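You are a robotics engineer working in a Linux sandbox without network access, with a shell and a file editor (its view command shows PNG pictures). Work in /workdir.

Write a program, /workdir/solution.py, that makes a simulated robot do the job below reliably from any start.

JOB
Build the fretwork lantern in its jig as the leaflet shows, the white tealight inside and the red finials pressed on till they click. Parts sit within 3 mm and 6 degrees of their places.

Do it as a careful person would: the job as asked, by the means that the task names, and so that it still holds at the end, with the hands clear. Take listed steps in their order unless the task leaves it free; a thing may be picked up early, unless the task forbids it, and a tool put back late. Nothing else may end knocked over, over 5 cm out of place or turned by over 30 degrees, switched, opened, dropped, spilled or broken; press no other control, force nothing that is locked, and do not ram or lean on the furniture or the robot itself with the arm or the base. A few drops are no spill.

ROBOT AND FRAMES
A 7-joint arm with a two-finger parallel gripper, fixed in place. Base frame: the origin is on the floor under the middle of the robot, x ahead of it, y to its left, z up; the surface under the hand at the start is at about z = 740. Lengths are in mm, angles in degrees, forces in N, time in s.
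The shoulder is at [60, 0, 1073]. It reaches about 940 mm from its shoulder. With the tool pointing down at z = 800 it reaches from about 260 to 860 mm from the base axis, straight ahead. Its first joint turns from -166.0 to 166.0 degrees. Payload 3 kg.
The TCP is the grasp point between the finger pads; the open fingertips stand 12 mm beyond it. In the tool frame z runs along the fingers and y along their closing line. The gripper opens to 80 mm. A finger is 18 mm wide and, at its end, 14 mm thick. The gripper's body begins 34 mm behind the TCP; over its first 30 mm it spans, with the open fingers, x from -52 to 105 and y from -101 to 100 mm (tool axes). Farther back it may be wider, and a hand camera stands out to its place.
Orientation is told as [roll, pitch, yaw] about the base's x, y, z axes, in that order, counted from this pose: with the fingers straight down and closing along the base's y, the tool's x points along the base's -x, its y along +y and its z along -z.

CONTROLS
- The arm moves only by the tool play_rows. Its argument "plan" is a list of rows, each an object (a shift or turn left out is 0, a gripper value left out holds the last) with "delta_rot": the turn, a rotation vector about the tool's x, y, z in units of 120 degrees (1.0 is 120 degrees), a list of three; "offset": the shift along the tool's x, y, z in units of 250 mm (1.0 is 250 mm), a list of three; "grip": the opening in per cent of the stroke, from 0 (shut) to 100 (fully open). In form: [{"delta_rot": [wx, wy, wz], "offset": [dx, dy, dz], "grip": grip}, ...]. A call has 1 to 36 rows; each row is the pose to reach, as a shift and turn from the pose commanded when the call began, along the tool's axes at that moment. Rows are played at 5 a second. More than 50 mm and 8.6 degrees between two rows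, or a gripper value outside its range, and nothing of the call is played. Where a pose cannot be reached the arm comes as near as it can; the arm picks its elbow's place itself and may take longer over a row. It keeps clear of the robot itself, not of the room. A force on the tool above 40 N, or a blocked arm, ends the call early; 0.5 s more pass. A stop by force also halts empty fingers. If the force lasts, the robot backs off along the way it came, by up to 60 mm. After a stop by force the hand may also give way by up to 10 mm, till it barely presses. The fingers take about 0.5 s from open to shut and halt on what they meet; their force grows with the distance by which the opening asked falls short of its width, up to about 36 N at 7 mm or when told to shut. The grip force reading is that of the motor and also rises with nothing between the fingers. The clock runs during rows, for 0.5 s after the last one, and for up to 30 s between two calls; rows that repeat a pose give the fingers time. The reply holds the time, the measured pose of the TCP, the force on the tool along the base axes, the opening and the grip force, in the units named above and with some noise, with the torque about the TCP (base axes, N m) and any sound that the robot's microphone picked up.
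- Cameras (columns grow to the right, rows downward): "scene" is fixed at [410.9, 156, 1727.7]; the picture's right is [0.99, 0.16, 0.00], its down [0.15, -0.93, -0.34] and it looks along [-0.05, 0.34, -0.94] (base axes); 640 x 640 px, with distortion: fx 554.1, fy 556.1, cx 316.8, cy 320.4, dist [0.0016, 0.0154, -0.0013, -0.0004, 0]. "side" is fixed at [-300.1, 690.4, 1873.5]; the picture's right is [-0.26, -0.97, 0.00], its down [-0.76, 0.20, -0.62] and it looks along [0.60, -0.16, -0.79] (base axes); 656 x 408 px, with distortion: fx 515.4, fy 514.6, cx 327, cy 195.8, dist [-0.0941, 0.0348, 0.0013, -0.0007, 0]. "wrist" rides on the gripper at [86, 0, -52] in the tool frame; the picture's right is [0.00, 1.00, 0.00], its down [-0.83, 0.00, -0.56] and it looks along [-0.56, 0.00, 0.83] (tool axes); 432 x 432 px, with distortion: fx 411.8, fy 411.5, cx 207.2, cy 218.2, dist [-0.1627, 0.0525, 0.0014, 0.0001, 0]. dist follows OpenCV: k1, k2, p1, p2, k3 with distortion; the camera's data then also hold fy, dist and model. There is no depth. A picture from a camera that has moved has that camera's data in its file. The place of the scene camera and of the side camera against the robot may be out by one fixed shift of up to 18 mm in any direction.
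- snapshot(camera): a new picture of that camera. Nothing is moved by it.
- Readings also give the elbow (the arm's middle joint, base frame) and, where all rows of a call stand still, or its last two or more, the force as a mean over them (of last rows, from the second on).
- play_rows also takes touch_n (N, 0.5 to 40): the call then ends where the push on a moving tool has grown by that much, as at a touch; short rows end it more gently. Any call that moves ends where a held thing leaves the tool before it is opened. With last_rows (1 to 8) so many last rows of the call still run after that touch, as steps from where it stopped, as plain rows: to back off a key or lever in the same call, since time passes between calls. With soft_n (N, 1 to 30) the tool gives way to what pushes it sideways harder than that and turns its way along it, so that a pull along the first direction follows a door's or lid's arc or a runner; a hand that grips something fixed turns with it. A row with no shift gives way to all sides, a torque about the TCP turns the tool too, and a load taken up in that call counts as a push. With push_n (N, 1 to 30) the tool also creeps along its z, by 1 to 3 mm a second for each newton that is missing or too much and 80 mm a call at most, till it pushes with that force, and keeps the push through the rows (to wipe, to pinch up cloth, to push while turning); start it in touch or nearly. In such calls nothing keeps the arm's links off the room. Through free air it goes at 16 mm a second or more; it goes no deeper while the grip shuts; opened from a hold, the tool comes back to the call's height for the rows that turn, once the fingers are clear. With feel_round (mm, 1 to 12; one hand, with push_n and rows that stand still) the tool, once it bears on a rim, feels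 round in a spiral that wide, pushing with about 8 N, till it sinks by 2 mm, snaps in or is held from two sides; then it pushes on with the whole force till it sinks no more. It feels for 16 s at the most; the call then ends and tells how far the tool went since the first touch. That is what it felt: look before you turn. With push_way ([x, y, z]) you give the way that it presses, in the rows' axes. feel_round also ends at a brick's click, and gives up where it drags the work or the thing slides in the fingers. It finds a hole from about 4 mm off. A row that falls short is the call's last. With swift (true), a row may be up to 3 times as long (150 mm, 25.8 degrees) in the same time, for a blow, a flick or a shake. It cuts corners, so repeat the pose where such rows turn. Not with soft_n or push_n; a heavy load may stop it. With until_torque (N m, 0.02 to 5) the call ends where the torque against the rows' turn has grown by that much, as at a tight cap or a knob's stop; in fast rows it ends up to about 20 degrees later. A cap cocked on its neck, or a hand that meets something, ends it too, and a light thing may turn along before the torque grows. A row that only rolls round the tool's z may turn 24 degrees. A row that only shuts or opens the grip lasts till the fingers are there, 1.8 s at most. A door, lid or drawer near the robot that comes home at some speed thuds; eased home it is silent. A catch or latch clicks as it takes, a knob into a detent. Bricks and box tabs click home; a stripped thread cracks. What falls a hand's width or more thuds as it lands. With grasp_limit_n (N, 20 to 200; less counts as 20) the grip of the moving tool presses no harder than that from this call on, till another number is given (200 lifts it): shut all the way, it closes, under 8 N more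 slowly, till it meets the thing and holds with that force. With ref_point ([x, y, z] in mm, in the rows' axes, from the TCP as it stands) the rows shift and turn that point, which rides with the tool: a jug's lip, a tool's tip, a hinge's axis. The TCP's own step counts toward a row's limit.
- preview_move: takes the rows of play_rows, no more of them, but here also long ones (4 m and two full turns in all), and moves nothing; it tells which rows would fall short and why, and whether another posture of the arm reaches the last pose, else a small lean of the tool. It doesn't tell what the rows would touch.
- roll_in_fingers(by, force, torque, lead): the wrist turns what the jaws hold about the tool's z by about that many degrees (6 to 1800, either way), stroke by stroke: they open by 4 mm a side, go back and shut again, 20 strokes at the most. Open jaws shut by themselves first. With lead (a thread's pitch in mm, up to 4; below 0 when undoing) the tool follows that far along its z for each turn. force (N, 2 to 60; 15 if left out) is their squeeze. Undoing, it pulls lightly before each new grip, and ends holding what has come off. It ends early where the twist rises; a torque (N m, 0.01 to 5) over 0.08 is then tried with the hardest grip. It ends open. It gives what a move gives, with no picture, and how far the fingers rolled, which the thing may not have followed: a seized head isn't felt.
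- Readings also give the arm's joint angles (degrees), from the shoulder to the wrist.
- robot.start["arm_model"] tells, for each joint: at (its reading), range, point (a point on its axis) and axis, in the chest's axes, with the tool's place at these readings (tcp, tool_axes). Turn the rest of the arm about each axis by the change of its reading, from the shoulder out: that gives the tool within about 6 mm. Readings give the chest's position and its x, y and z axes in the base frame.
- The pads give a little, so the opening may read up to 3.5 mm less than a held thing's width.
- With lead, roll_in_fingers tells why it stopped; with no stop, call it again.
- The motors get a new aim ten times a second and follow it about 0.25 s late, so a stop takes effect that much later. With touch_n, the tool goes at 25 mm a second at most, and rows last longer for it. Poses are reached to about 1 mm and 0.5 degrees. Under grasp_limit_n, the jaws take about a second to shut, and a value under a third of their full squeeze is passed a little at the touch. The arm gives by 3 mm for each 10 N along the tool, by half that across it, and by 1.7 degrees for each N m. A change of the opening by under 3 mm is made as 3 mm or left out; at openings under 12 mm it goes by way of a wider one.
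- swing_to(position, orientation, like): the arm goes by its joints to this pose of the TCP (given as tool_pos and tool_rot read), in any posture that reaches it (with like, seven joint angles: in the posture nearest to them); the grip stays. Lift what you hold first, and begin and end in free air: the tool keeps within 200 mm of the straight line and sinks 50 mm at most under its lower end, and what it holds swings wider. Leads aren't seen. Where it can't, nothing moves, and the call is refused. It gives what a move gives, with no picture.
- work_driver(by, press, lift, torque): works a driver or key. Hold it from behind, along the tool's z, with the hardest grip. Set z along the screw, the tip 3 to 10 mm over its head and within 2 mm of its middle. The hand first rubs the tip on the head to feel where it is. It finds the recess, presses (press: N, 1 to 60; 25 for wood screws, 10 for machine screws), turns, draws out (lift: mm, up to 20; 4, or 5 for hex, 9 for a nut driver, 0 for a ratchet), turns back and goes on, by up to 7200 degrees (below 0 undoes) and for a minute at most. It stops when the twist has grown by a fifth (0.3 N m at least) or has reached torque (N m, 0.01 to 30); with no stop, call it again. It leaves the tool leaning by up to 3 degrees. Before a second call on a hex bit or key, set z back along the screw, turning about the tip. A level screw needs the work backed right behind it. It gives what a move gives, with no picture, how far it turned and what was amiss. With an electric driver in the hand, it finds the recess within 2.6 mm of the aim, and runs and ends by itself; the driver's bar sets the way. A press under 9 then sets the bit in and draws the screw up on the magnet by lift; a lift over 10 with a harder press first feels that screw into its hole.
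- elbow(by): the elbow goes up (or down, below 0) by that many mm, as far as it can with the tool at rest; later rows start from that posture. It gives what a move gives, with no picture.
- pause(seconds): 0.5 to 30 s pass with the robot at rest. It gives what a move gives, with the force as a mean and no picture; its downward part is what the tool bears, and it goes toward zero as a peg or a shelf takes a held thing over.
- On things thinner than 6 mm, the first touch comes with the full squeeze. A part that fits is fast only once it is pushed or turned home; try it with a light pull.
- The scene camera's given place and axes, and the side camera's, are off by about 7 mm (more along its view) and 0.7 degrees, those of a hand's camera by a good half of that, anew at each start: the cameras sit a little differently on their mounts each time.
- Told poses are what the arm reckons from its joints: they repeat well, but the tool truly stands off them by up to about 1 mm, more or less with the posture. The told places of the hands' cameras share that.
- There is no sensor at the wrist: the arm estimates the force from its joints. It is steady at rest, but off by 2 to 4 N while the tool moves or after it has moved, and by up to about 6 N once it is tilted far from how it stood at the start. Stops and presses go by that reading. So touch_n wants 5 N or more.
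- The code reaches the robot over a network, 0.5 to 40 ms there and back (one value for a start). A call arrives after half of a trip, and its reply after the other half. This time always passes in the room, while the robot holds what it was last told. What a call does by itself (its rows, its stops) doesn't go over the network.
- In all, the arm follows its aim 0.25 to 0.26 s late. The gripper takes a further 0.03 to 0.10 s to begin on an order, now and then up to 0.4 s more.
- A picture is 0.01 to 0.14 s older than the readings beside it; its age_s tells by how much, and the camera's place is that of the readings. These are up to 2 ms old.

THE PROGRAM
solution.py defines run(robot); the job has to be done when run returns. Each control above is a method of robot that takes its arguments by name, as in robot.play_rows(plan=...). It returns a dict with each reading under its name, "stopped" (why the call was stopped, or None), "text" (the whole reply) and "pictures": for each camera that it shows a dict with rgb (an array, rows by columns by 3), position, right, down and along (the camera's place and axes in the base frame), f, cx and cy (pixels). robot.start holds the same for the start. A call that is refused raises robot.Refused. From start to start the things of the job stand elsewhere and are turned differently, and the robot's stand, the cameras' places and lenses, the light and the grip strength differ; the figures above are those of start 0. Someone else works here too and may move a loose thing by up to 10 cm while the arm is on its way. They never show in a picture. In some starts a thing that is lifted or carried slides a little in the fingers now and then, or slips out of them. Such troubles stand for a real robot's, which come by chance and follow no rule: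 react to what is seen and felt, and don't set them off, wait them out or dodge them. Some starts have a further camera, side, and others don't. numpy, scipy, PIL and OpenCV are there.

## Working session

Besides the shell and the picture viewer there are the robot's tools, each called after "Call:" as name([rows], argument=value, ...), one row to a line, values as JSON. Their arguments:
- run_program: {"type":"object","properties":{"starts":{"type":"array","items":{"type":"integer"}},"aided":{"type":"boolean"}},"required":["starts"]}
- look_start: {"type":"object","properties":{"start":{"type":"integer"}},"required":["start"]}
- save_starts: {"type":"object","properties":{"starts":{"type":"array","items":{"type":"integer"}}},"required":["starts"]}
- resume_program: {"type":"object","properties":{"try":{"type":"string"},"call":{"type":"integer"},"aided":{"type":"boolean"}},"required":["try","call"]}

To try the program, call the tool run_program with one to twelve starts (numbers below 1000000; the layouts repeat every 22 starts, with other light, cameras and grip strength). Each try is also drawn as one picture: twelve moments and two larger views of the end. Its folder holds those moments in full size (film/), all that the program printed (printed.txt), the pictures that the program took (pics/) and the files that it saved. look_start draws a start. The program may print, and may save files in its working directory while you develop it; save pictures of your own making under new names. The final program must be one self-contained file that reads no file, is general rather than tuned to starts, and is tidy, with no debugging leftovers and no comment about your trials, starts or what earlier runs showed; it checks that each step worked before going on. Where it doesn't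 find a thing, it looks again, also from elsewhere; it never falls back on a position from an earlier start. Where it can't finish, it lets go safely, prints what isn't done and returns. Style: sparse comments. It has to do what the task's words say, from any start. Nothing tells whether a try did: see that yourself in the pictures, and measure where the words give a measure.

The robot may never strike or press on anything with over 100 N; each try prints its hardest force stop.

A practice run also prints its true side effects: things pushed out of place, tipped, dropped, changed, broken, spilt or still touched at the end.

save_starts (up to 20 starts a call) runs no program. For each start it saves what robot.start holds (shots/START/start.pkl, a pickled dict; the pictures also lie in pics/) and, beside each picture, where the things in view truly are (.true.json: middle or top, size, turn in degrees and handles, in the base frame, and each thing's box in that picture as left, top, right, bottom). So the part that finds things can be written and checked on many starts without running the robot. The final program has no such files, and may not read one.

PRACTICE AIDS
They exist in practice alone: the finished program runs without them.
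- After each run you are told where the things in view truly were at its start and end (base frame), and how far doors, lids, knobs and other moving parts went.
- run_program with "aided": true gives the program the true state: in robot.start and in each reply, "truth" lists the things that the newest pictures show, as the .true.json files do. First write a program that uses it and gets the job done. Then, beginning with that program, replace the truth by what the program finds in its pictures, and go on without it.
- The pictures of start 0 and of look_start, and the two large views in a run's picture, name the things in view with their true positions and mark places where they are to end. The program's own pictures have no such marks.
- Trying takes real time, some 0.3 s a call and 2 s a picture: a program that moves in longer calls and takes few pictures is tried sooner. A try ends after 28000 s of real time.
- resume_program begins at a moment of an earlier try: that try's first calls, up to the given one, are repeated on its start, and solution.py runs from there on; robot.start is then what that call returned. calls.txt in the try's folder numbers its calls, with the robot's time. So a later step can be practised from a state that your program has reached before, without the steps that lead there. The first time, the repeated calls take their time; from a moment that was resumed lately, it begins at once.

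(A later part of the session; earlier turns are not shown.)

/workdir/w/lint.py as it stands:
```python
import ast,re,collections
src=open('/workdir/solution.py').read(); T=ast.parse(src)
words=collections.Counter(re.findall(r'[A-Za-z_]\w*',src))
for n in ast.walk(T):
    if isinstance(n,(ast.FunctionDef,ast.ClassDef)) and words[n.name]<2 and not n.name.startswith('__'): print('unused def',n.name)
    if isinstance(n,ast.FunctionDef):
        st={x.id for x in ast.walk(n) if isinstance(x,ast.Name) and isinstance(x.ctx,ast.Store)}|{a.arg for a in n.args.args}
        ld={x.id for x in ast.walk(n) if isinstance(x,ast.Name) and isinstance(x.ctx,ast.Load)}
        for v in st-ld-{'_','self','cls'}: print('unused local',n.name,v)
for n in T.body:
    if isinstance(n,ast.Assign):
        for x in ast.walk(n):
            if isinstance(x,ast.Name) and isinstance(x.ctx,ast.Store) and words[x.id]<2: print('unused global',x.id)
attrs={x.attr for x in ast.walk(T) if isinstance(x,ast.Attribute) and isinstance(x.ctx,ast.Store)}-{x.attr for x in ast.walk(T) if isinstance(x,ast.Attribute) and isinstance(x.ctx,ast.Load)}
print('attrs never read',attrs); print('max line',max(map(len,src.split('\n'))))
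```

```bash
cd /workdir && cat src/70_hand.py src/75_grasp.py src/80_take.py
```

```text
# ---------------------------------------------------------------- finding the way

class Mover:
    """Takes the hand from place to place, clear of what the bench knows."""

    def __init__(self, robot):
        self.arm, self.bench = Arm(robot), None
        self.held, self.hold = None, None
        scene = View(robot.start["pictures"]["scene"])
        self.bearing = heading(scene.on_level(scene.centre, TABLE)[0])

    def judge(self, poses, width, obstacles):
        """Postures for the poses, and what each costs: more in a tight spot, infinite where it can't be taken."""
        (p, R), table = as_arrays(poses), table_top(self.bench.table)
        tips = clearance(fingers(p, R, width), obstacles + [table_top(self.bench.table - 6)])
        body = clearance(carried(BODY, p, R), obstacles + [table])
        q, cost = np.zeros((len(p), 7)), np.full(len(p), np.inf)
        free = np.flatnonzero((tips > 0.8) & (body > 2.5))
        if len(free):
            q[free], spare = self.arm.chain.inverse([poses[i] for i in free])
            wrist = clearance(links(self.arm.chain, q[free]), obstacles + [table])
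            tight = sum(weight * np.clip(want - got, 0, None) for weight, want, got in (
                (0.4, 25, spare), (1.5, 5, tips[free]), (0.7, 14, body[free]), (0.3, 30, wrist)))
            cost[free] = np.where((spare > 4) & (wrist > 5), tight + 0.05 * np.abs(q[free, 2]), np.inf)
        return q, cost

    def way_is_clear(self, path, obstacles):
        p, R = self.arm.chain.forward(path)[:2]
        boxes = BODY + ([box.placed(self.hold) for box in self.held.shape.boxes] if self.held else [])
        return all(clearance(moving, obstacles).min() > 20
                   for moving in (carried(boxes, p, R), fingers(p, R, self.arm.width), links(self.arm.chain, path)))

    def route(self, goal, like):
        """The lowest clear way by the joints: the poses over both ends, and the postures from one to the other."""
        arm = self.arm
        obstacles = [table_top()] + (self.bench.obstacles(self.held) if self.bench else [])
        ends, postures = [arm.pose, goal], np.array([arm.q, like])
        for level in min(arm.pose.p[2], goal.p[2]) + np.arange(0, 330, 20):
            raised = [pose.at_height(max(level, pose.p[2])) for pose in ends]
            q, spare = arm.chain.inverse(raised, postures)
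            for i in np.flatnonzero(spare > -0.5):
                ends[i], postures[i] = raised[i], q[i]
            # Where the hand can rise no further, the shoulder lifts the whole arm.
            tops = postures.copy()
            tops[:, 1] -= [np.degrees(max(level - end.p[2], 0) / np.hypot(*end.p[:2])) for end in ends]
            if self.way_is_clear(np.linspace(*tops, 60), obstacles):
                return ends, [postures[0], *np.linspace(*tops, 2 + int(np.abs(tops[1] - tops[0])[:6].max() // 70)), postures[1]]

    def travel(self, goal, like=None, detour=True):
        """Straight up, across and straight down."""
        arm = self.arm
        like = arm.chain.inverse([goal])[0][0] if like is None else like
        route = self.route(goal, like)
        if not route:
            if not detour:
                raise Mishap("there is no clear way")
            self.travel(Pose(Rz(self.bearing) @ vec(480, 0, TABLE + 300), tool(self.bearing)), detour=False)
            return self.travel(goal, like, detour=False)
        (first, last), postures = route
        clear = first.p[2] <= arm.pose.p[2] or arm.move(first)
        for before, q in zip(postures, postures[1:]):
            clear = clear and (np.allclose(q, before) or arm.swing(q))
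        if not (clear and arm.move(last, goal)):
            raise Mishap(arm.stopped)

    def go_to_best(self, poses, costs, width):
        q, cost = self.judge(poses, width, self.bench.obstacles(self.held))
        cost = cost + costs + 0.01 * np.abs(q - self.arm.q).sum(1)
        if np.isfinite(cost.min()):
            self.travel(poses[cost.argmin()], q[cost.argmin()])
        return np.isfinite(cost.min())

    def view_of(self, point, distance, pitches=(34, 20, 0, -20), yaws=range(0, 360, 30)):
        """Looks at the point, if it can be done, at the first of the pitches that comes easily."""
        camera = (MOUNT @ Pose([0, 0, distance])).inv()
        poses = [Pose(point, tool(self.bench.site.yaw + yaw, pitch) @ MOUNT.R) @ camera for pitch in pitches for yaw in yaws]
        if self.go_to_best(poses, 3.0 * np.repeat(range(len(pitches)), len(yaws)), self.arm.width):
            return self.arm.look()

    def stand_aside(self, side=1):
        bearing = self.bearing + 52 * side
        if not self.bench:
            self.arm.move(self.arm.pose.at_height(max(self.arm.pose.p[2], TABLE + 320)))
        self.travel(Pose(Rz(bearing) @ vec(530, 0, TABLE + 320), tool(bearing)))

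    def calibrate(self):
        """Finds the jig, the camera's mount and the joints' zero errors from views of the jig and the fingers."""
        arm, bench, views = self.arm, self.bench, []
        for yaw, pitch, distance, opening in ((0, 20, 340, 60), (0, -10, 240, 50), (-90, 0, 240, 10), (-60, 40, 220, 40),
                                              (30, 35, 220, 20), (90, 0, 240, 30), (120, 40, 220, 60), (180, 10, 250, 14),
                                              (170, 45, 220, 45)):
            arm.grip(opening)
            view = self.view_of(bench.site([0, 0, 15]), distance, [pitch], [yaw - 20, yaw, yaw + 20])
            if view:
                view.hidden[:] = 0
                share, view.site = locate(view, BASE_IN_JIG, [bench.site], bench.site, 14 if views else 45, (30, 30, 8, 0.5, 0.5, 3))
                if share > 0.4:
                    views.append(view)
                    bench.site = Pose(view.site.p, Rz(view.site.yaw)).at_height(TABLE)
        if len(views) < 5:
            raise Trouble("the hand's camera does not find the jig")
        arm.mount, arm.joint_error, bench.site, bench.base = adjust(views, bench.site)
        arm.read(arm.reply)
        arm.aim = arm.pose


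def pad_edges(width):
    """The edges of the dark pads in the tool's frame."""
    return sum(line([9, s * (width / 2 + 9.45), -2], [9, s * (width / 2 + 9.4), 8.5], s * Y, LIGHTER, 1.0)
               + line([9, s * (width / 2 + 3), 9.5], [9, s * (width / 2 + 7.5), 9.5], Z, LIGHTER, 1.0) for s in (1, -1))


def adjust(views, site):
    """The mount, joint errors, jig and base that explain all views best."""
    spread = np.r_[[5] * 3, [0.5] * 3, [0.15] * 6, 20, 20, 3, 3, 1, 1, 1]

    def model(x):
        jig = site.nudged([*x[12:15], 0, 0, x[15]])
        return MOUNT.nudged(x[:6]), np.r_[0, x[6:12]], jig, jig.nudged([*x[16:18], 0, 0, 0, x[18]])

    def frames(x):
        mount, error, jig, base = model(x)
        hands = [Arm.corrected(view.told, view.joints, error) for view in views]
        return [(hand @ mount, (jig, base, hand)) for hand in hands]

    def misses(x):
        return np.concatenate([((view.project(places[k](at), camera) - found) * n).sum(1)
                               for view, (camera, places), marks in zip(views, frames(x), traced) for k, at, found, n in marks])

    x = np.zeros(len(spread))
    for stage, reach in enumerate((2.5, 6, 3, 1.5)):
        traced = []
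        for view, (camera, places) in zip(views, frames(x)):
            if stage:
                view.pose = camera
            traced.append([])
            for k, edges in enumerate((SCREWS, BASE_MARKS, pad_edges(view.width))[:3 if stage else 2]):
                found, n, ok, _ = trace(view, edges.placed(places[k] if stage else view.site), reach if k == 2 else min(reach, 2.5))
                traced[-1].append((k, edges.at[ok], found[ok], n[ok]))
        x = least_squares(lambda x: np.r_[soften(misses(x), 4 if stage == 0 else reach / 4), 1.5 * x / spread], x, method="lm").x
    return model(x)


# ---------------------------------------------------------------- grasps

class Grasp:
    """A pose of the tool, the opening to come with, the width to expect, and a cost.

    With the tool aside of the part, one finger sweeps the part in. It is let go by the drop above its place.
    """

    def __init__(self, centred, width, play, cost, aside=0, drop=0):
        self.centred, self.pose, self.drop = centred, centred + aside * centred.R[:, 1], drop
        self.width, self.opening, self.cost = width, width + 2 * (play + abs(aside)), cost
        self.up = unit(Z - centred.R[2, 1] * centred.R[:, 1])


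def over(point, yaw, pitch, floor, roll=0, reach=0):
    """The tool straight over the point, its fingers, which reach so far to each side, just touching the floor's height."""
    R = tool(yaw, pitch, roll)
    return Pose([point[0], point[1], floor + np.abs(R[2]) @ (9, reach, 12)], R)


def grasps(part):
    pose, middle = part.pose, part.middle
    if part.shape is TEALIGHT:
        return [Grasp(over(middle, yaw, pitch, pose.p[2] + 6.5), 38, 6, 0.3 * abs(pitch), drop=2)
                for yaw in range(0, 360, 10) for pitch in (0, 15, 28, 38, 47, -15, -26)]
    if part.shape is POST and pose.R[2, 2] < 0.9:
        return [Grasp(over(pose([0, 0, 85]), heading(pose.R[:, 2]), pitch, middle[2] - 8.5), 20, 5, 45 - pitch) for pitch in (45, 40)]
    if part.shape is POST:
        return [Grasp(over(pose.p, pose.yaw + yaw, 0, pose.p[2] + POST_HEIGHT - 18), 20, 5, 0) for yaw in (0, 90, 180, 270)]
    if part.shape is PANEL and pose.R[2, 2] < 0.9:
        return [Grasp(over(pose([0, 0, 90]), heading(pose.R[:, 2]), 45, middle[2] + 20), 4, 7, 0)]
    if part.shape is PANEL:
        return [Grasp(over(pose([x, 0, 0]), pose.yaw + yaw, pitch, pose.p[2] + 78), 4, 7, 0.2 * abs(x) + 0.5 * abs(pitch), drop=0.4 * abs(pitch))
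                for yaw in (0, 180) for x in (0, 12, -12, 24, -24) for pitch in (0, 8, -8, 16, 24, 32)]
    if part.shape is ROOF:
        return [Grasp(over(middle, pose.yaw + yaw, pitch, pose.p[2] + ROOF_THICK + 2.5), 46.5, 5,
                      0.5 * abs(pitch) + 0.2 * abs(wrap(yaw - 45, 90))) for yaw in range(0, 360, 15) for pitch in (0, 15, -15, 28)]
    if pose.R[2, 2] > 0.9:
        return [Grasp(over(pose.p, yaw, pitch, pose.p[2] + 1.3), 19.5, 4, 0.1 * abs(pitch + 25), drop=2)
                for yaw in range(0, 360, 20) for pitch in (-25, 0, 20)]
    return [Grasp(over(pose([0, 0, 11]), heading(pose.R[:, 2]), pitch, middle[2] - 8.5), 19.5, 5, 0.2 * abs(pitch - 40), drop=6)
            for pitch in (40, 45, 32, 25)]


@functools.cache
def lying_grasps():
    """Grasps of a finial that lies along x, from the point 10 mm along it and the lowest level for the fingertips."""
    found = []
    for yaw, pitch in itertools.product(range(0, 360, 5), (0, 12, 24, 34, 44, -12, -22)):
        skew = abs(wrap(yaw, 180))
        width, centre = np.interp(skew, (0, 30, 45, 90), (19.5, 24, 25.5, 25)), np.interp(skew, (0, 90), (-1, 2.5))
        cost = np.interp(skew, (0, 15, 45, 75, 90), (0, 4, 25, 16, 8)) + 0.15 * abs(pitch)
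        ways = [(0, 0, 0, 3), (0, 3.7, 0, 3), (7, 0, 0, 3), (-7, 0, 0, 3), (0, 1, 12, 3), (0, 1, -12, 3), (0, 1, 20, 3), (0, 1, -20, 3)]
        for roll, rise, aside, play in ways + [(0, 0, 0, 1.5), (0, 3.7, 0, 1.5), (7, 2, 0, 1.5), (-7, 2, 0, 1.5)] * (skew <= 20):
            pose = over(centre * X, yaw, pitch, rise, roll, width / 2 + 17)
            found.append((pose, width, play, cost + abs(roll) + rise + 0.7 * abs(aside) + 6 * (3 - play), aside))
    return found


def loose_grasps(part):
    """Any way to take a finial that is good enough to lay it down elsewhere."""
    if part.pose.R[2, 2] > 0.9:
        return grasps(part)
    frame = Pose(part.pose(10 * Z), Rz(heading(part.pose.R[:, 2]))).at_height(part.middle[2] - 8.5)
    return [Grasp(frame @ pose, *rest) for pose, *rest in lying_grasps()]


def any_grasps(part, table):
    """Ways to take a part however it lies."""
    round_about = [Rz(yaw) @ X for yaw in range(0, 180, 15)]
    points, ways_across, width, most_lean = {
        TEALIGHT: ([8.5 * Z, 14.5 * Z], round_about, 38, 180),
        POST: (np.outer((94, 85, 60, 35, 10), Z), (X, Y), 20, 180),
        PANEL: (mirrored((8, 90), (30, 90), (32, 70), (32, 50), (32, 30), (30, 10), (8, 10)), [Y], 4, 180),
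        ROOF: ([25 * Z], round_about, 46.5, 12),
        FINIAL: ([10 * Z], round_about, 19.5, 180)}[part.shape]
    found = []
    for across in np.vstack([ways_across, np.negative(ways_across)]) @ part.pose.R.T:
        roll, down = np.degrees(np.arcsin(min(abs(across[2]), 1))), unit(across[2] * across - Z + 1e-9)
        for pitch in np.arange(-45, 46, 11.25) if roll < 60 else ():
            R = np.c_[np.cross(across, down), across, down] @ turn(pitch * Y)
            if -R[:, 2] @ part.pose.R[:, 2] >= np.cos(np.radians(most_lean)) - 1e-6:
                found += [Grasp(Pose(point - rise * down, R), width, play, 0.1 * (abs(pitch) + roll + i) + 0.6 * rise + 6 - play)
                          for i, point in enumerate(part.pose(points)) for rise in (0, 3.5, 7) for play in (6, 3)]
    if not found:
        return []
    p, R = as_arrays([grasp.pose for grasp in found])
    free = np.minimum(clearance(carried(BODY, p, R), part.boxes()) - 2, clearance(fingers(p, R, [g.opening for g in found]), [table_top(table)]))
    return [grasp for grasp, gap in zip(found, free) if gap > 0.8]


def telltales(shape, eye):
    """The edges by which a tealight or a finial shows how it sits in the fingers."""
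    if shape is TEALIGHT:
        return circle([0, 0, 17], 19.1, DARKER, 96) + circle([0, 0, 17], 18.5, LIGHTER, 48)
    outline, rim = silhouette(shape.pieces, eye, shape.change, 1.0), circle([0, 0, 0], 9.5, ANY, 48)
    return outline + rim[rim.facing(eye) > 0.2] + circle([0, 0, 0], 4, (1, 0, 0)) if eye[2] < 0 else outline


def slip(view, shape, hold):
    """How far a held part has slid along the fingers, and whether it has tipped between them."""
    slides = np.arange(-15, 50) / 3
    shifts = (slides[:, None, None] * Z + np.outer((-0.4, 0, 0.4), Y)).reshape(-1, 3) @ view.hand.R.T
    scores = []
    for tilt in (0, -20, -14, 14, 20) if shape is FINIAL else (0,):
        pose = view.hand @ Pose(R=turn(tilt * Y)) @ hold
        edges = telltales(shape, pose.inv()(view.pose.p)).placed(pose)
        scores.append(len(edges) * response(view, edges, shifts, 1.2).reshape(-1, 3).max(1))
    upright = scores[0]
    slid = upright.max() > 1.2 * upright[np.abs(slides) < 1.2].max()
    note("slip", None, slides[upright.argmax()], upright.max(), upright[np.abs(slides) < 1.2].max(), np.max(scores, 1))
    return slides[upright.argmax()] * slid, np.max(scores) > 1.25 * upright.max()


# ---------------------------------------------------------------- taking and placing

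HOVER, EMPTY = 35.0, 1.0


class Handler(Mover):
    """Takes parts up, puts them into their places, and makes sure of each."""

    def __init__(self, robot):
        super().__init__(robot)
        self.busy, self.grasp, self.gripped, self.source = None, None, None, None
        self.tried = []

    def spot(self, part, view):
        """Takes the part's pose afresh from a close view."""
        shape, spot = part.shape, Pose(part.middle).at_height(self.bench.table)
        kinds, reach, spread, least = [[part.pose]], 12, ON_TABLE, 0.55
        if part.astray:
            view.block(self.bench.obstacles(part))
            reach, spread, least = 2, (1, 1, 1, 0.5, 0.5, 0.5), 0.25
        elif shape is FINIAL:
            kinds = [resting(FINIAL, spot), [spot @ Pose(R=Rz(yaw)) @ ON_SHOULDER for yaw in range(0, 360, 15)]]
        elif shape is TEALIGHT:
            spread = (*ON_TABLE[:5], 0.01)
        elif shape is ROOF or part.pose.R[2, 2] < 0.9:
            kinds = [[part.pose.turned(spot, yaw) for yaw in (-3, 0, 3)]]
        else:
            reach, spread, least = 3, (*ON_TABLE[:5], 3), 0.3
        share, pose = best(locate(view, shape, guesses, Pose(part.middle), reach, spread) for guesses in kinds)
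        note("spot", part, share, pose)
        if share < least:
            raise Mishap(f"the {shape.name} is not where it was")
        part.pose, part.slack = pose, 0.5

    def staleness(self, poses):
        """A cost for each time that about the same pose has been tried."""
        p, R = as_arrays(poses)
        return sum(15 * ((np.linalg.norm(p - old.p, axis=1) < 10) & ((R * old.R).sum((1, 2)) > 2.9)) for old in self.tried)

    def rank(self, options, obstacles, count=10):
        """The easiest few of the grasps that can be made, each with its cost and posture."""
        options, ranked = sorted(options, key=lambda grasp: grasp.cost), []
        for i in range(0, len(options), 200):
            batch = options[i:i + 200]
            if len(ranked) == count and ranked[-1][0] < batch[0].cost + 5:
                break
            poses = [grasp.pose for grasp in batch]
            q, cost = self.judge(poses, [grasp.opening for grasp in batch], obstacles)
            cost += [grasp.cost for grasp in batch] + 0.01 * np.abs(q - self.arm.q).sum(1) + self.staleness(poses)
            cost[clearance(fingers(*as_arrays(poses), [grasp.width for grasp in batch]), obstacles) < 0.5] = np.inf
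            ranked = sorted(ranked + [item for item in zip(cost, batch, q) if np.isfinite(item[0])], key=lambda item: item[0])[:count]
        return ranked

    def choose(self, part, options, goals):
        """The easiest grasp that also serves for one of the goals. Gives it with its posture, the goal, and that posture."""
        obstacles, moves = self.bench.obstacles(part), [goal @ part.pose.inv() for goal in goals]
        options = [grasp for grasp in options if any(move.R[2] @ grasp.pose.R[:, 2] < -0.35 for move in moves)]
        for count in (10, 150):
            pairs = [(*item, move) for item in self.rank(options, obstacles, count) for move in moves]
            if not pairs:
                return None
            cost, grasp, q, move = zip(*pairs)
            q_goal, total = self.judge([by @ way.centred + way.drop * Z for way, by in zip(grasp, move)], [way.width + 10 for way in grasp], obstacles)
            total += cost + 0.015 * np.abs(q_goal - q).sum(1)
            i = total.argmin()
            if np.isfinite(total[i]):
                return grasp[i], q[i], move[i] @ part.pose, q_goal[i]

    def pick(self, part, ways, goals):
        """Takes the part up. Gives the goal that suits the grasp and its posture, or None if there is no way."""
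        arm, looked = self.arm, False
        for _ in range(5):
            plan = self.choose(part, ways(part), goals)
            if not plan:
                return None
            grasp, q, goal, q_goal = plan
            above, self.busy = grasp.pose + grasp.up * (140 if part.shape is ROOF else 65), part
            if looked and np.all(np.less(arm.pose.gap(above), (20, 20))):
                break
            self.travel(above, q)
            arm.grip(max(grasp.opening, 44) if part.shape is FINIAL else grasp.opening)
            self.spot(part, arm.look())
            looked = True
        else:
            raise Mishap(f"the {part.shape.name} does not stay put")
        arm.move(above, grip=grasp.opening, rest=1)
        self.tried.append(grasp.pose)
        if not arm.move(grasp.pose, step=5, touch_n=7):
            raise Mishap(f"the fingers met something beside the {part.shape.name}")
        arm.settle(grasp.pose)
        self.hold = grasp.centred.inv() @ part.pose + grasp.pose.inv()(arm.pose.p) * vec(-1, 0, -1)
        for limit in {TEALIGHT: [GENTLE], POST: [GENTLE, FIRM]}.get(part.shape, [FIRM]):
            width = arm.grip(0, limit)
        note("grip", part, width, grasp)
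        if arm.stopped or not -(7 if part.shape is FINIAL else 3.5) < width - grasp.width < 3:
            raise Mishap(f"the {part.shape.name} is not between the fingers")
        self.tried.pop()
        self.held, self.grasp, self.gripped, self.source = part, grasp, width, arm.q
        note("look", part)
        arm.move(grasp.pose + 40 * Z, step=15)
        note("look", part)
        self.feel_hold()
        return goal, q_goal

    def feel_hold(self):
        if self.arm.width < 0.5 * self.gripped:
            raise Mishap(f"the {self.held.shape.name} slipped in the fingers")

    def check_hold(self):
        """Makes sure that the part is still held, and allows for a slide where a picture can show it."""
        shape = self.held.shape
        self.feel_hold()
        if shape in (TEALIGHT, FINIAL):
            view = self.arm.look()
            view.hidden[:] = 0
            slide, tipped = slip(view, shape, self.hold)
            if tipped:
                raise Mishap(f"the {shape.name} sits askew in the fingers")
            self.hold += slide * Z
            note("hold", self.held, slide, self.hold)

    def lower(self, goal, depth, tip):
        """Feels the held part down into the tool's goal, which it enters by the depth. Gives how far short it stops."""
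        arm, entry = self.arm, goal + (depth + 3) * Z
        if arm.move(entry, step=5, touch_n=7):
            arm.settle(entry, tip)
            steps = ((max(depth - 7, 4), 2), (4, 5), (-1.5, 2))
            all(arm.move(goal + height * Z, step=step, touch_n=7) for height, step in (steps if depth > 13 else steps[2:]))
        note("lowered", self.held, arm.pose.p - goal.p)
        return arm.pose.p[2] - goal.p[2]

    def insert(self, goal, depth, foot):
        """Puts the held part into its place, trying round it if need be. Gives how far short of it the tool stops."""
        arm, depth, early = self.arm, depth - self.grasp.drop, 0
        fingers_way, ahead = arm.pose.R[:, 2], unit(np.cross(arm.pose.R[:, 1], Z))
        for yaw, aside in ((0, 0), (0, 0), (0, 1.8), (180, 1.8), (90, 1.8), (270, 1.8)):
            self.check_hold()
            aim = goal @ self.hold.inv() + self.grasp.drop * Z + aside * Rz(yaw) @ ahead
            aim += early * (fingers_way / fingers_way[2] - Z)
            arm.move(aim.at_height(arm.aim.p[2]))
            short = self.lower(aim, depth, self.hold([0, 0, foot]))
            self.feel_hold()
            if short < min(depth - 3.3, 16):
                return short
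            if self.held.shape not in (TEALIGHT, FINIAL):
                # A touch above where the place begins tells how far the part has slid.
                early = max(early, short - depth)
            arm.move(aim + (max(depth, short) + 15) * Z, step=15)
        raise Mishap(f"the {self.held.shape.name} does not go in")

    def release(self, play=5):
        arm, self.held = self.arm, None
        if arm.width > EMPTY:
            arm.grip(min(arm.width + 2 * play, 80))
        arm.move(arm.pose + 65 * Z, step=20)

    def set_down(self, place, like, height):
        """Takes the held part over the place, feels it down from that height, and lets go."""
        part, aim = self.held, place @ self.hold.inv()
        aim += max(0.3, 1.2 - clearance(fingers(*as_arrays([aim]), self.arm.width + 6), [table_top(self.bench.table)])[0]) * Z
        self.travel(aim + height * Z, like)
        self.arm.settle(aim + height * Z)
        all(self.arm.move(aim + above * Z, step=step, touch_n=7) for above, step in ((8, 4), (0, 1.5)))
        if self.arm.width < EMPTY:
            raise Mishap(f"the {part.shape.name} slipped out of the fingers")
        self.release(3)
        part.pose, part.slack, part.built = place, 1.0 if part.shape in (POST, PANEL) else 3.0, False

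    def let_go(self):
        """Frees the hand; what it still holds goes back where it came from."""
        note("let go", self.held)
        if self.held:
            self.arm.move(self.arm.aim, rest=6)
        if self.held and self.arm.width > EMPTY:
            self.set_down(self.held.pose, self.source, 65)
        else:
            self.release()

    def press(self, part, forces):
        """Presses the part home with the shut fingertips. Gives how far it then stands proud."""
        arm, seated = self.arm, part.pose(part.shape.top) + 12 * Z
        arm.grip(0)
        if not self.go_to_best([Pose(seated + 18 * Z, tool(self.bench.site.yaw + yaw)) for yaw in range(0, 360, 45)], 0, 0):
            raise Trouble(f"the {part.shape.name} cannot be pressed")
        above = arm.aim
        for force in forces:
            arm.move(above + -36 * Z, step=1, touch_n=force)
            proud, clicked = arm.pose.p[2] - seated[2], arm.reply.get("heard")
            note("press", part, clicked, arm.pose.p - seated)
            arm.move(above)
            if proud < (2.5 if clicked or part.shape is not FINIAL else 1):
                break
        arm.move(above + 47 * Z)
        return proud

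    def in_place(self, part):
        """Whether the hand's camera sees the part where it belongs."""
        shape = PEG if part.shape is POST else part.shape
        share, pose = locate(self.arm.look(), shape, [part.pose], Pose(part.pose(shape.middle)), 1, (1, 1, 3, 0.01, 0.01, 0.01))
        note("check", part, share, pose, pose.p - part.pose.p)
        return share > 0.35 and np.linalg.norm((pose.p - part.pose.p)[:2]) < 3

    def put_in(self, part, ways, goals, depth):
        """Takes the part to one of the goals, which it enters by the depth. Gives how far short it stopped; None if there is no way."""
        plan = self.pick(part, ways, goals)
        if not plan:
            return None
        goal, q = plan
        self.travel(goal @ self.hold.inv() + (depth + HOVER) * Z, q)
        note("look", part)
        short = self.insert(goal, depth, -depth if part.shape is POST else 0)
        note("look", part)
        if self.grasp.drop:
            self.arm.move(self.arm.pose + 1.8 * Z)
        self.release()
        part.pose, part.built = goal, False
        return short

    def build_in(self, part, goals, depth):
        """Puts the part in, presses it home and checks it. False if there is no way to take it."""
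        short = self.put_in(part, grasps, goals, depth)
        if short is None:
            return False
        if part.shape is FINIAL or short > 2.5:
            short = self.press(part, (19, 26, 33) if part.shape is FINIAL else (8, 14))
        part.built, part.astray = abs(short) <= 2.5, abs(short) > 2.5
        if part.astray or not self.in_place(part):
            raise Mishap(f"the {part.shape.name} does not sit in its place")
        self.busy = None
        return True
```

```bash
cd /workdir && cp -r src src_v13 && ./mk final && python3 w/lint.py && cp solution.py final_v8.py && grep -c "note" solution.py
```

```text
1727 solution.py
unused def run
unused local __radd__ zero
attrs never read set()
max line 151
0
```

Call:
run_program(starts=[162,163,164,165,167,169,170,171,172,173,174,175])

```text
start 162: the program ran to its end; ended at 714 s after 491 calls; force stops 0; side effects: none; picture: runs/058_start162/film.png
truly, at the start (base frame, mm): white tealight middle [901.0, -232.0, 748.0], turned 4.0 degrees; lantern roof middle [621.0, -167.0, 755.0], turned -87.0 degrees; grooved post middle [581.0, 210.0, 815.0], turned -90.0 degrees; fretwork panel middle [581.0, 330.0, 794.0], turned -90.0 degrees; grooved post middle [637.0, 210.0, 815.0], turned 0.0 degrees; fretwork panel middle [637.0, 330.0, 794.0], turned -90.0 degrees; grooved post middle [693.0, 210.0, 815.0], turned 0.0 degrees; fretwork panel middle [693.0, 330.0, 794.0], turned -90.0 degrees; grooved post middle [749.0, 210.0, 815.0], turned -90.0 degrees; fretwork panel middle [749.0, 330.0, 794.0], turned -90.0 degrees; red finial middle [752.0, -181.0, 750.0], turned -21.0 degrees; red finial middle [501.0, 48.0, 750.0], turned -92.0 degrees; red finial middle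 [752.0, -287.0, 750.0], turned 175.0 degrees; red finial middle [525.0, -24.0, 750.0], turned 127.0 degrees; lantern base middle [665.0, 40.0, 751.0], turned -90.0 degrees
truly, at the end (base frame, mm): white tealight middle [666.0, 41.0, 763.0], turned -164.0 degrees; lantern roof middle [665.0, 40.0, 877.0], turned -90.0 degrees; grooved post middle [618.0, 89.0, 814.0], turned -90.0 degrees; fretwork panel middle [666.0, 88.0, 812.0], turned 180.0 degrees; grooved post middle [714.0, 88.0, 814.0], turned -180.0 degrees; fretwork panel middle [617.0, 40.0, 812.0], turned -90.0 degrees; grooved post middle [617.0, -7.0, 814.0], turned 0.0 degrees; fretwork panel middle [713.0, 40.0, 812.0], turned -90.0 degrees; grooved post middle [713.0, -8.0, 814.0], turned 91.0 degrees; fretwork panel middle [665.0, -7.0, 812.0], turned 180.0 degrees; red finial middle [618.0, 89.0, 885.0], turned 104.0 degrees; red finial middle [714.0, 88.0, 885.0], turned -149.0 degrees; red finial middle [617.0, -7.0, 885.0], turned -88.0 degrees; red finial middle [713.0, -8.0, 885.0], turned -73.0 degrees

start 163: the program ran to its end; ended at 881 s after 565 calls; force stops 0; side effects: none; picture: runs/058_start163/film.png
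truly, at the start (base frame, mm): white tealight middle [628.0, -410.0, 748.0], turned 151.0 degrees; lantern roof middle [636.0, -275.0, 755.0], turned -7.0 degrees; grooved post middle [581.0, 110.0, 815.0], turned -90.0 degrees; fretwork panel middle [581.0, 230.0, 794.0], turned -90.0 degrees; grooved post middle [637.0, 110.0, 815.0], turned 0.0 degrees; fretwork panel middle [637.0, 230.0, 794.0], turned -90.0 degrees; grooved post middle [693.0, 110.0, 815.0], turned 0.0 degrees; fretwork panel middle [693.0, 230.0, 794.0], turned -90.0 degrees; grooved post middle [749.0, 110.0, 815.0], turned -90.0 degrees; fretwork panel middle [749.0, 230.0, 794.0], turned -90.0 degrees; red finial middle [794.0, -320.0, 750.0], turned 107.0 degrees; red finial middle [790.0, -14.0, 750.0], turned -8.0 degrees; red finial middle [746.0, -197.0, 750.0], turned -164.0 degrees; red finial middle [685.0, -396.0, 750.0], turned -16.0 degrees
truly, at the end (base frame, mm): white tealight middle [666.0, -61.0, 763.0], turned 175.0 degrees; lantern roof middle [666.0, -60.0, 877.0], turned 0.0 degrees; grooved post middle [618.0, -12.0, 815.0], turned -90.0 degrees; fretwork panel middle [666.0, -12.0, 812.0], turned -180.0 degrees; grooved post middle [714.0, -12.0, 814.0], turned -180.0 degrees; fretwork panel middle [617.0, -60.0, 812.0], turned -90.0 degrees; grooved post middle [618.0, -108.0, 814.0], turned 1.0 degrees; fretwork panel middle [714.0, -60.0, 812.0], turned -90.0 degrees; grooved post middle [714.0, -108.0, 815.0], turned 90.0 degrees; fretwork panel middle [666.0, -108.0, 812.0], turned -180.0 degrees; red finial middle [714.0, -12.0, 885.0], turned 112.0 degrees; red finial middle [618.0, -108.0, 885.0], turned -133.0 degrees; red finial middle [713.0, -108.0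, 885.0], turned -69.0 degrees; red finial middle [618.0, -12.0, 885.0], turned 89.0 degrees

start 164: the program ran to its end; ended at 699 s after 486 calls; force stops 0; side effects: none; picture: runs/058_start164/film.png
truly, at the start (base frame, mm): white tealight middle [782.0, -217.0, 748.0], turned 121.0 degrees; lantern roof middle [439.0, -166.0, 755.0], turned 178.0 degrees; grooved post middle [581.0, 110.0, 815.0], turned -90.0 degrees; fretwork panel middle [581.0, 230.0, 794.0], turned -90.0 degrees; grooved post middle [637.0, 110.0, 815.0], turned 0.0 degrees; fretwork panel middle [637.0, 230.0, 794.0], turned -90.0 degrees; grooved post middle [693.0, 110.0, 815.0], turned 0.0 degrees; fretwork panel middle [693.0, 230.0, 794.0], turned -90.0 degrees; grooved post middle [749.0, 110.0, 815.0], turned -90.0 degrees; fretwork panel middle [749.0, 230.0, 794.0], turned -90.0 degrees; red finial middle [604.0, -175.0, 750.0], turned 29.0 degrees; red finial middle [764.0, 45.0, 750.0], turned 178.0 degrees; red finial middle [563.0, -375.0, 750.0], turned 77.0 degrees; red finial middle [551.0, -211.0, 750.0], turned 137.0 degrees; long pine arm middle [675.0, -520.0, 751.0], turned 0.0 degrees; lantern base middle [665.0, -60.0, 751.0], turned -90.0 degrees
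truly, at the end (base frame, mm): white tealight middle [665.0, -60.0, 763.0], turned 137.0 degrees; lantern roof middle [665.0, -60.0, 877.0], turned 180.0 degrees; grooved post middle [617.0, -12.0, 815.0], turned -91.0 degrees; fretwork panel middle [665.0, -12.0, 812.0], turned 180.0 degrees; grooved post middle [713.0, -12.0, 814.0], turned -180.0 degrees; fretwork panel middle [617.0, -60.0, 812.0], turned -90.0 degrees; grooved post middle [617.0, -108.0, 814.0], turned 0.0 degrees; fretwork panel middle [713.0, -60.0, 812.0], turned -90.0 degrees; grooved post middle [713.0, -108.0, 814.0], turned 90.0 degrees; fretwork panel middle [666.0, -109.0, 812.0], turned -180.0 degrees; red finial middle [713.0, -108.0, 885.0], turned -73.0 degrees; red finial middle [713.0, -12.0, 885.0], turned 119.0 degrees; red finial middle [617.0, -108.0, 885.0], turned -91.0 degrees; red finial middle [618.0, -12.0, 885.0], turned 122.0 degrees

start 165: the program ran to its end; ended at 682 s after 450 calls; force stops 0; side effects: none; picture: runs/058_start165/film.png
truly, at the start (base frame, mm): white tealight middle [786.0, -40.0, 748.0], turned 177.0 degrees; lantern roof middle [535.0, -36.0, 755.0], turned 123.0 degrees; grooved post middle [581.0, 310.0, 815.0], turned -90.0 degrees; fretwork panel middle [581.0, 430.0, 794.0], turned -90.0 degrees; grooved post middle [637.0, 310.0, 815.0], turned 0.0 degrees; fretwork panel middle [637.0, 430.0, 794.0], turned -90.0 degrees; grooved post middle [693.0, 310.0, 815.0], turned 0.0 degrees; fretwork panel middle [693.0, 430.0, 794.0], turned -90.0 degrees; grooved post middle [749.0, 310.0, 815.0], turned -90.0 degrees; fretwork panel middle [749.0, 430.0, 794.0], turned -90.0 degrees; red finial middle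 [539.0, 235.0, 750.0], turned 150.0 degrees; red finial middle [698.0, -131.0, 750.0], turned 62.0 degrees; red finial middle [838.0, -239.0, 750.0], turned -148.0 degrees; red finial middle [714.0, -61.0, 750.0], turned -40.0 degrees; lantern base middle [665.0, 140.0, 751.0], turned -90.0 degrees
truly, at the end (base frame, mm): white tealight middle [665.0, 140.0, 763.0], turned -170.0 degrees; lantern roof middle [664.0, 140.0, 877.0], turned 180.0 degrees; grooved post middle [617.0, 188.0, 814.0], turned -90.0 degrees; fretwork panel middle [665.0, 188.0, 812.0], turned 180.0 degrees; grooved post middle [713.0, 188.0, 814.0], turned 180.0 degrees; fretwork panel middle [617.0, 140.0, 812.0], turned -90.0 degrees; grooved post middle [617.0, 92.0, 814.0], turned 0.0 degrees; fretwork panel middle [712.0, 140.0, 812.0], turned -90.0 degrees; grooved post middle [713.0, 91.0, 814.0], turned 89.0 degrees; fretwork panel middle [665.0, 91.0, 812.0], turned 0.0 degrees; red finial middle [617.0, 92.0, 885.0], turned -102.0 degrees; red finial middle [713.0, 188.0, 885.0], turned 114.0 degrees; red finial middle [617.0, 188.0, 885.0], turned 118.0 degrees; red finial middle [713.0, 91.0, 885.0], turned -72.0 degrees

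start 167: the program ran to its end; ended at 665 s after 457 calls; force stops 0; side effects: none; picture: runs/058_start167/film.png
truly, at the start (base frame, mm): white tealight middle [752.0, -154.0, 748.0], turned 0.0 degrees; lantern roof middle [598.0, -181.0, 755.0], turned 126.0 degrees; grooved post middle [581.0, 210.0, 815.0], turned -90.0 degrees; fretwork panel middle [581.0, 330.0, 794.0], turned -90.0 degrees; grooved post middle [637.0, 210.0, 815.0], turned 0.0 degrees; fretwork panel middle [637.0, 330.0, 794.0], turned -90.0 degrees; grooved post middle [693.0, 210.0, 815.0], turned 0.0 degrees; fretwork panel middle [693.0, 330.0, 794.0], turned -90.0 degrees; grooved post middle [749.0, 210.0, 815.0], turned -90.0 degrees; fretwork panel middle [749.0, 330.0, 794.0], turned -90.0 degrees; red finial middle [564.0, -52.0, 750.0], turned 136.0 degrees; red finial middle [724.0, -229.0, 750.0], turned 15.0 degrees; red finial middle [885.0, -173.0, 750.0], turned 146.0 degrees; red finial middle [786.0, -231.0, 750.0], turned -173.0 degrees; lantern base middle [665.0, 40.0, 751.0], turned -90.0 degrees
truly, at the end (base frame, mm): white tealight middle [665.0, 40.0, 763.0], turned 17.0 degrees; lantern roof middle [665.0, 40.0, 877.0], turned -180.0 degrees; grooved post middle [617.0, 88.0, 815.0], turned -90.0 degrees; fretwork panel middle [666.0, 88.0, 812.0], turned 180.0 degrees; grooved post middle [713.0, 88.0, 814.0], turned 180.0 degrees; fretwork panel middle [617.0, 40.0, 812.0], turned -90.0 degrees; grooved post middle [617.0, -8.0, 814.0], turned 0.0 degrees; fretwork panel middle [713.0, 40.0, 812.0], turned -90.0 degrees; grooved post middle [713.0, -8.0, 815.0], turned 90.0 degrees; fretwork panel middle [665.0,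 -7.0, 812.0], turned -180.0 degrees; red finial middle [617.0, 88.0, 885.0], turned 102.0 degrees; red finial middle [713.0, -8.0, 885.0], turned -75.0 degrees; red finial middle [617.0, -8.0, 885.0], turned -152.0 degrees; red finial middle [713.0, 88.0, 885.0], turned 102.0 degrees

start 169: the program ran to its end; ended at 813 s after 522 calls; force stops 0; side effects: none; picture: runs/058_start169/film.png
truly, at the start (base frame, mm): white tealight middle [682.0, -180.0, 748.0], turned 43.0 degrees; lantern roof middle [483.0, -147.0, 755.0], turned 171.0 degrees; grooved post middle [581.0, 160.0, 815.0], turned -90.0 degrees; fretwork panel middle [581.0, 280.0, 794.0], turned -90.0 degrees; grooved post middle [637.0, 160.0, 815.0], turned 0.0 degrees; fretwork panel middle [637.0, 280.0, 794.0], turned -90.0 degrees; grooved post middle [693.0, 160.0, 815.0], turned 0.0 degrees; fretwork panel middle [693.0, 280.0, 794.0], turned -90.0 degrees; grooved post middle [749.0, 160.0, 815.0], turned -90.0 degrees; fretwork panel middle [749.0, 280.0, 794.0], turned -90.0 degrees; red finial middle [810.0, 221.0, 750.0], turned -119.0 degrees; red finial middle [803.0, -189.0, 750.0], turned 99.0 degrees; red finial middle [649.0, -318.0, 750.0], turned 28.0 degrees; red finial middle [577.0, -252.0, 750.0], turned -111.0 degrees
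truly, at the end (base frame, mm): white tealight middle [665.0, -11.0, 763.0], turned 61.0 degrees; lantern roof middle [665.0, -10.0, 877.0], turned -180.0 degrees; grooved post middle [617.0, 38.0, 814.0], turned -90.0 degrees; fretwork panel middle [665.0, 38.0, 812.0], turned 180.0 degrees; grooved post middle [713.0, 38.0, 814.0], turned -180.0 degrees; fretwork panel middle [617.0, -10.0, 812.0], turned -90.0 degrees; grooved post middle [617.0, -58.0, 814.0], turned 0.0 degrees; fretwork panel middle [713.0, -10.0, 812.0], turned -90.0 degrees; grooved post middle [713.0, -58.0, 814.0], turned 91.0 degrees; fretwork panel middle [665.0, -58.0, 812.0], turned -180.0 degrees; red finial middle [617.0, 38.0, 885.0], turned 82.0 degrees; red finial middle [713.0, 38.0, 885.0], turned 136.0 degrees; red finial middle [713.0, -58.0, 885.0], turned -99.0 degrees; red finial middle [617.0, -58.0, 885.0], turned -93.0 degrees

start 170: the program ran to its end; ended at 738 s after 508 calls; force stops 0; side effects: none; picture: runs/058_start170/film.png
truly, at the start (base frame, mm): white tealight middle [536.0, 8.0, 748.0], turned 157.0 degrees; lantern roof middle [573.0, -121.0, 755.0], turned 22.0 degrees; grooved post middle [581.0, 260.0, 815.0], turned -90.0 degrees; fretwork panel middle [581.0, 380.0, 794.0], turned -90.0 degrees; grooved post middle [637.0, 260.0, 815.0], turned 0.0 degrees; fretwork panel middle [637.0, 380.0, 794.0], turned -90.0 degrees; grooved post middle [693.0, 260.0, 815.0], turned 0.0 degrees; fretwork panel middle [693.0, 380.0, 794.0], turned -90.0 degrees; grooved post middle [749.0, 260.0, 815.0], turned -90.0 degrees; fretwork panel middle [749.0, 380.0, 794.0], turned -90.0 degrees; red finial middle [777.0,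 -240.0, 750.0], turned 73.0 degrees; red finial middle [802.0, 80.0, 750.0], turned 168.0 degrees; red finial middle [692.0, -38.0, 750.0], turned 135.0 degrees; red finial middle [739.0, -37.0, 750.0], turned 123.0 degrees; lantern base middle [665.0, 90.0, 751.0], turned -90.0 degrees
truly, at the end (base frame, mm): white tealight middle [666.0, 89.0, 763.0], turned 170.0 degrees; lantern roof middle [665.0, 90.0, 877.0], turned 0.0 degrees; grooved post middle [617.0, 137.0, 814.0], turned -90.0 degrees; fretwork panel middle [666.0, 137.0, 812.0], turned 180.0 degrees; grooved post middle [713.0, 138.0, 814.0], turned 180.0 degrees; fretwork panel middle [617.0, 90.0, 812.0], turned -90.0 degrees; grooved post middle [618.0, 42.0, 814.0], turned 1.0 degrees; fretwork panel middle [713.0, 89.0, 812.0], turned -90.0 degrees; grooved post middle [714.0, 42.0, 814.0], turned 91.0 degrees; fretwork panel middle [666.0, 41.0, 812.0], turned -180.0 degrees; red finial middle [714.0, 42.0, 885.0], turned -62.0 degrees; red finial middle [618.0, 42.0, 885.0], turned -152.0 degrees; red finial middle [713.0, 138.0, 885.0], turned 105.0 degrees; red finial middle [617.0, 137.0, 885.0], turned 136.0 degrees

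start 171: the program ran to its end; ended at 823 s after 551 calls; force stops 0; side effects: none; picture: runs/058_start171/film.png
truly, at the start (base frame, mm): white tealight middle [631.0, -303.0, 748.0], turned -126.0 degrees; lantern roof middle [473.0, -32.0, 755.0], turned -163.0 degrees; grooved post middle [581.0, 210.0, 815.0], turned -90.0 degrees; fretwork panel middle [581.0, 330.0, 794.0], turned -90.0 degrees; grooved post middle [637.0, 210.0, 815.0], turned 0.0 degrees; fretwork panel middle [637.0, 330.0, 794.0], turned -90.0 degrees; grooved post middle [693.0, 210.0, 815.0], turned 0.0 degrees; fretwork panel middle [693.0, 330.0, 794.0], turned -90.0 degrees; grooved post middle [749.0, 210.0, 815.0], turned -90.0 degrees; fretwork panel middle [749.0, 330.0, 794.0], turned -90.0 degrees; red finial middle [653.0, -123.0, 750.0], turned 36.0 degrees; red finial middle [794.0, -12.0, 750.0], turned 38.0 degrees; red finial middle [790.0, -163.0, 750.0], turned 76.0 degrees; red finial middle [877.0, -278.0, 750.0], turned -34.0 degrees; lantern base middle [665.0, 40.0, 751.0], turned -90.0 degrees
truly, at the end (base frame, mm): white tealight middle [664.0, 41.0, 763.0], turned -93.0 degrees; lantern roof middle [665.0, 40.0, 877.0], turned 180.0 degrees; grooved post middle [617.0, 88.0, 815.0], turned -90.0 degrees; fretwork panel middle [665.0, 89.0, 812.0], turned 180.0 degrees; grooved post middle [713.0, 88.0, 814.0], turned 179.0 degrees; fretwork panel middle [617.0, 40.0, 812.0], turned -90.0 degrees; grooved post middle [617.0, -8.0, 814.0], turned -1.0 degrees; fretwork panel middle [713.0, 40.0, 812.0], turned -90.0 degrees; grooved post middle [713.0, -8.0, 815.0], turned 90.0 degrees; fretwork panel middle [665.0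, -8.0, 812.0], turned 180.0 degrees; red finial middle [713.0, 88.0, 885.0], turned 123.0 degrees; red finial middle [617.0, -8.0, 885.0], turned -58.0 degrees; red finial middle [617.0, 88.0, 885.0], turned 136.0 degrees; red finial middle [712.0, -8.0, 885.0], turned -108.0 degrees

start 172: the program ran to its end; ended at 630 s after 437 calls; force stops 0; side effects: none; picture: runs/058_start172/film.png
truly, at the start (base frame, mm): white tealight middle [798.0, -177.0, 748.0], turned 65.0 degrees; lantern roof middle [412.0, -223.0, 755.0], turned -176.0 degrees; grooved post middle [581.0, 110.0, 815.0], turned -90.0 degrees; fretwork panel middle [581.0, 230.0, 794.0], turned -90.0 degrees; grooved post middle [637.0, 110.0, 815.0], turned 0.0 degrees; fretwork panel middle [637.0, 230.0, 794.0], turned -90.0 degrees; grooved post middle [693.0, 110.0, 815.0], turned 0.0 degrees; fretwork panel middle [693.0, 230.0, 794.0], turned -90.0 degrees; grooved post middle [749.0, 110.0, 815.0], turned -90.0 degrees; fretwork panel middle [749.0, 230.0, 794.0], turned -90.0 degrees; red finial middle [797.0, -455.0, 750.0], turned -17.0 degrees; red finial middle [648.0, -353.0, 750.0], turned -58.0 degrees; red finial middle [636.0, -222.0, 750.0], turned -108.0 degrees; red finial middle [723.0, -424.0, 750.0], turned -146.0 degrees
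truly, at the end (base frame, mm): white tealight middle [664.0, -60.0, 763.0], turned 67.0 degrees; lantern roof middle [665.0, -61.0, 877.0], turned 180.0 degrees; grooved post middle [617.0, -12.0, 815.0], turned -90.0 degrees; fretwork panel middle [665.0, -12.0, 812.0], turned 180.0 degrees; grooved post middle [713.0, -12.0, 814.0], turned -180.0 degrees; fretwork panel middle [616.0, -61.0, 812.0], turned -90.0 degrees; grooved post middle [617.0, -108.0, 814.0], turned 0.0 degrees; fretwork panel middle [713.0, -61.0, 812.0], turned -90.0 degrees; grooved post middle [713.0, -108.0, 815.0], turned 90.0 degrees; fretwork panel middle [665.0, -108.0, 812.0], turned -180.0 degrees; red finial middle [617.0, -12.0, 885.0], turned 88.0 degrees; red finial middle [713.0, -108.0, 885.0], turned -77.0 degrees; red finial middle [617.0, -108.0, 885.0], turned -78.0 degrees; red finial middle [713.0, -12.0, 885.0], turned 87.0 degrees

start 173: the program ran to its end; ended at 715 s after 479 calls; force stops 0; side effects: none; picture: runs/058_start173/film.png
truly, at the start (base frame, mm): white tealight middle [697.0, 468.0, 748.0], turned -148.0 degrees; lantern roof middle [396.0, 355.0, 755.0], turned 93.0 degrees; grooved post middle [298.0, 595.0, 815.0], turned -45.0 degrees; fretwork panel middle [213.0, 680.0, 794.0], turned -45.0 degrees; grooved post middle [337.0, 634.0, 815.0], turned 45.0 degrees; fretwork panel middle [252.0, 719.0, 794.0], turned -45.0 degrees; grooved post middle [377.0, 674.0, 815.0], turned 45.0 degrees; fretwork panel middle [292.0, 759.0, 794.0], turned -45.0 degrees; grooved post middle [416.0, 713.0, 815.0], turned -45.0 degrees; fretwork panel middle [332.0, 798.0, 794.0], turned -45.0 degrees; red finial middle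 [605.0, 484.0, 750.0], turned 174.0 degrees; red finial middle [488.0, 699.0, 750.0], turned 10.0 degrees; red finial middle [587.0, 577.0, 750.0], turned 93.0 degrees; red finial middle [586.0, 266.0, 750.0], turned -124.0 degrees
truly, at the end (base frame, mm): white tealight middle [476.0, 534.0, 763.0], turned -131.0 degrees; lantern roof middle [476.0, 534.0, 877.0], turned 135.0 degrees; grooved post middle [409.0, 534.0, 814.0], turned -46.0 degrees; fretwork panel middle [443.0, 569.0, 812.0], turned -135.0 degrees; grooved post middle [476.0, 602.0, 814.0], turned -135.0 degrees; fretwork panel middle [443.0, 500.0, 812.0], turned -45.0 degrees; grooved post middle [477.0, 466.0, 814.0], turned 45.0 degrees; fretwork panel middle [510.0, 568.0, 812.0], turned -45.0 degrees; grooved post middle [545.0, 534.0, 814.0], turned 135.0 degrees; fretwork panel middle [511.0, 500.0, 812.0], turned 45.0 degrees; red finial middle [409.0, 534.0, 885.0], turned -165.0 degrees; red finial middle [545.0, 534.0, 885.0], turned -28.0 degrees; red finial middle [477.0, 466.0, 885.0], turned 34.0 degrees; red finial middle [476.0, 602.0, 885.0], turned 45.0 degrees

start 174: the program ran to its end; ended at 695 s after 469 calls; force stops 0; side effects: none; picture: runs/058_start174/film.png
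truly, at the start (base frame, mm): white tealight middle [858.0, 358.0, 748.0], turned 159.0 degrees; lantern roof middle [601.0, 216.0, 755.0], turned -148.0 degrees; grooved post middle [368.0, 524.0, 815.0], turned -45.0 degrees; fretwork panel middle [284.0, 609.0, 794.0], turned -45.0 degrees; grooved post middle [408.0, 564.0, 815.0], turned 45.0 degrees; fretwork panel middle [323.0, 648.0, 794.0], turned -45.0 degrees; grooved post middle [448.0, 603.0, 815.0], turned 45.0 degrees; fretwork panel middle [363.0, 688.0, 794.0], turned -45.0 degrees; grooved post middle [487.0, 643.0, 815.0], turned -45.0 degrees; fretwork panel middle [402.0, 728.0, 794.0], turned -45.0 degrees; red finial middle [412.0, 343.0, 750.0], turned 51.0 degrees; red finial middle [688.0, 469.0, 750.0], turned 145.0 degrees; red finial middle [673.0, 367.0, 750.0], turned -58.0 degrees; red finial middle [485.0, 353.0, 750.0], turned 32.0 degrees
truly, at the end (base frame, mm): white tealight middle [549.0, 463.0, 763.0], turned -64.0 degrees; lantern roof middle [548.0, 463.0, 877.0], turned -135.0 degrees; grooved post middle [480.0, 463.0, 814.0], turned -44.0 degrees; fretwork panel middle [514.0, 498.0, 812.0], turned -135.0 degrees; grooved post middle [548.0, 532.0, 814.0], turned -135.0 degrees; fretwork panel middle [514.0, 429.0, 812.0], turned -45.0 degrees; grooved post middle [548.0, 395.0, 814.0], turned 45.0 degrees; fretwork panel middle [582.0, 498.0, 812.0], turned -45.0 degrees; grooved post middle [616.0, 463.0, 814.0], turned 135.0 degrees; fretwork panel middle [583.0, 429.0, 812.0], turned -135.0 degrees; red finial middle [480.0, 463.0, 885.0], turned 152.0 degrees; red finial middle [548.0, 532.0, 885.0], turned 166.0 degrees; red finial middle [548.0, 395.0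, 885.0], turned -33.0 degrees; red finial middle [616.0, 463.0, 885.0], turned -152.0 degrees

start 175: the program ran to its end; ended at 645 s after 441 calls; force stops 0; side effects: none; picture: runs/058_start175/film.png
truly, at the start (base frame, mm): white tealight middle [284.0, -530.0, 748.0], turned 150.0 degrees; lantern roof middle [332.0, -683.0, 755.0], turned -124.0 degrees; grooved post middle [489.0, -333.0, 815.0], turned -135.0 degrees; fretwork panel middle [573.0, -248.0, 794.0], turned -135.0 degrees; grooved post middle [528.0, -373.0, 815.0], turned -45.0 degrees; fretwork panel middle [613.0, -288.0, 794.0], turned -135.0 degrees; grooved post middle [568.0, -412.0, 815.0], turned -45.0 degrees; fretwork panel middle [653.0, -328.0, 794.0], turned -135.0 degrees; grooved post middle [607.0, -452.0, 815.0], turned -135.0 degrees; fretwork panel middle [692.0, -367.0, 794.0], turned -135.0 degrees; red finial middle [133.0, -769.0, 750.0], turned 18.0 degrees; red finial middle [222.0, -638.0, 750.0], turned 12.0 degrees; red finial middle [182.0, -524.0, 750.0], turned 138.0 degrees; red finial middle [250.0, -811.0, 750.0], turned 56.0 degrees; long pine arm middle [109.0, -845.0, 751.0], turned -45.0 degrees; lantern base middle [428.0, -513.0, 751.0], turned -135.0 degrees
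truly, at the end (base frame, mm): white tealight middle [427.0, -512.0, 763.0], turned 155.0 degrees; lantern roof middle [427.0, -513.0, 877.0], turned -135.0 degrees; grooved post middle [428.0, -445.0, 815.0], turned -135.0 degrees; fretwork panel middle [462.0, -479.0, 812.0], turned 135.0 degrees; grooved post middle [496.0, -513.0, 814.0], turned 135.0 degrees; fretwork panel middle [393.0, -479.0, 812.0], turned -135.0 degrees; grooved post middle [360.0, -513.0, 814.0], turned -44.0 degrees; fretwork panel middle [462.0, -547.0, 812.0], turned -135.0 degrees; grooved post middle [428.0, -581.0, 815.0], turned 45.0 degrees; fretwork panel middle [394.0, -547.0, 812.0], turned 135.0 degrees; red finial middle [496.0, -513.0, 885.0], turned 60.0 degrees; red finial middle [428.0, -445.0, 885.0], turned 134.0 degrees; red finial middle [360.0, -513.0, 885.0], turned 148.0 degrees; red finial middle [428.0, -581.0, 885.0], turned -133.0 degrees
```

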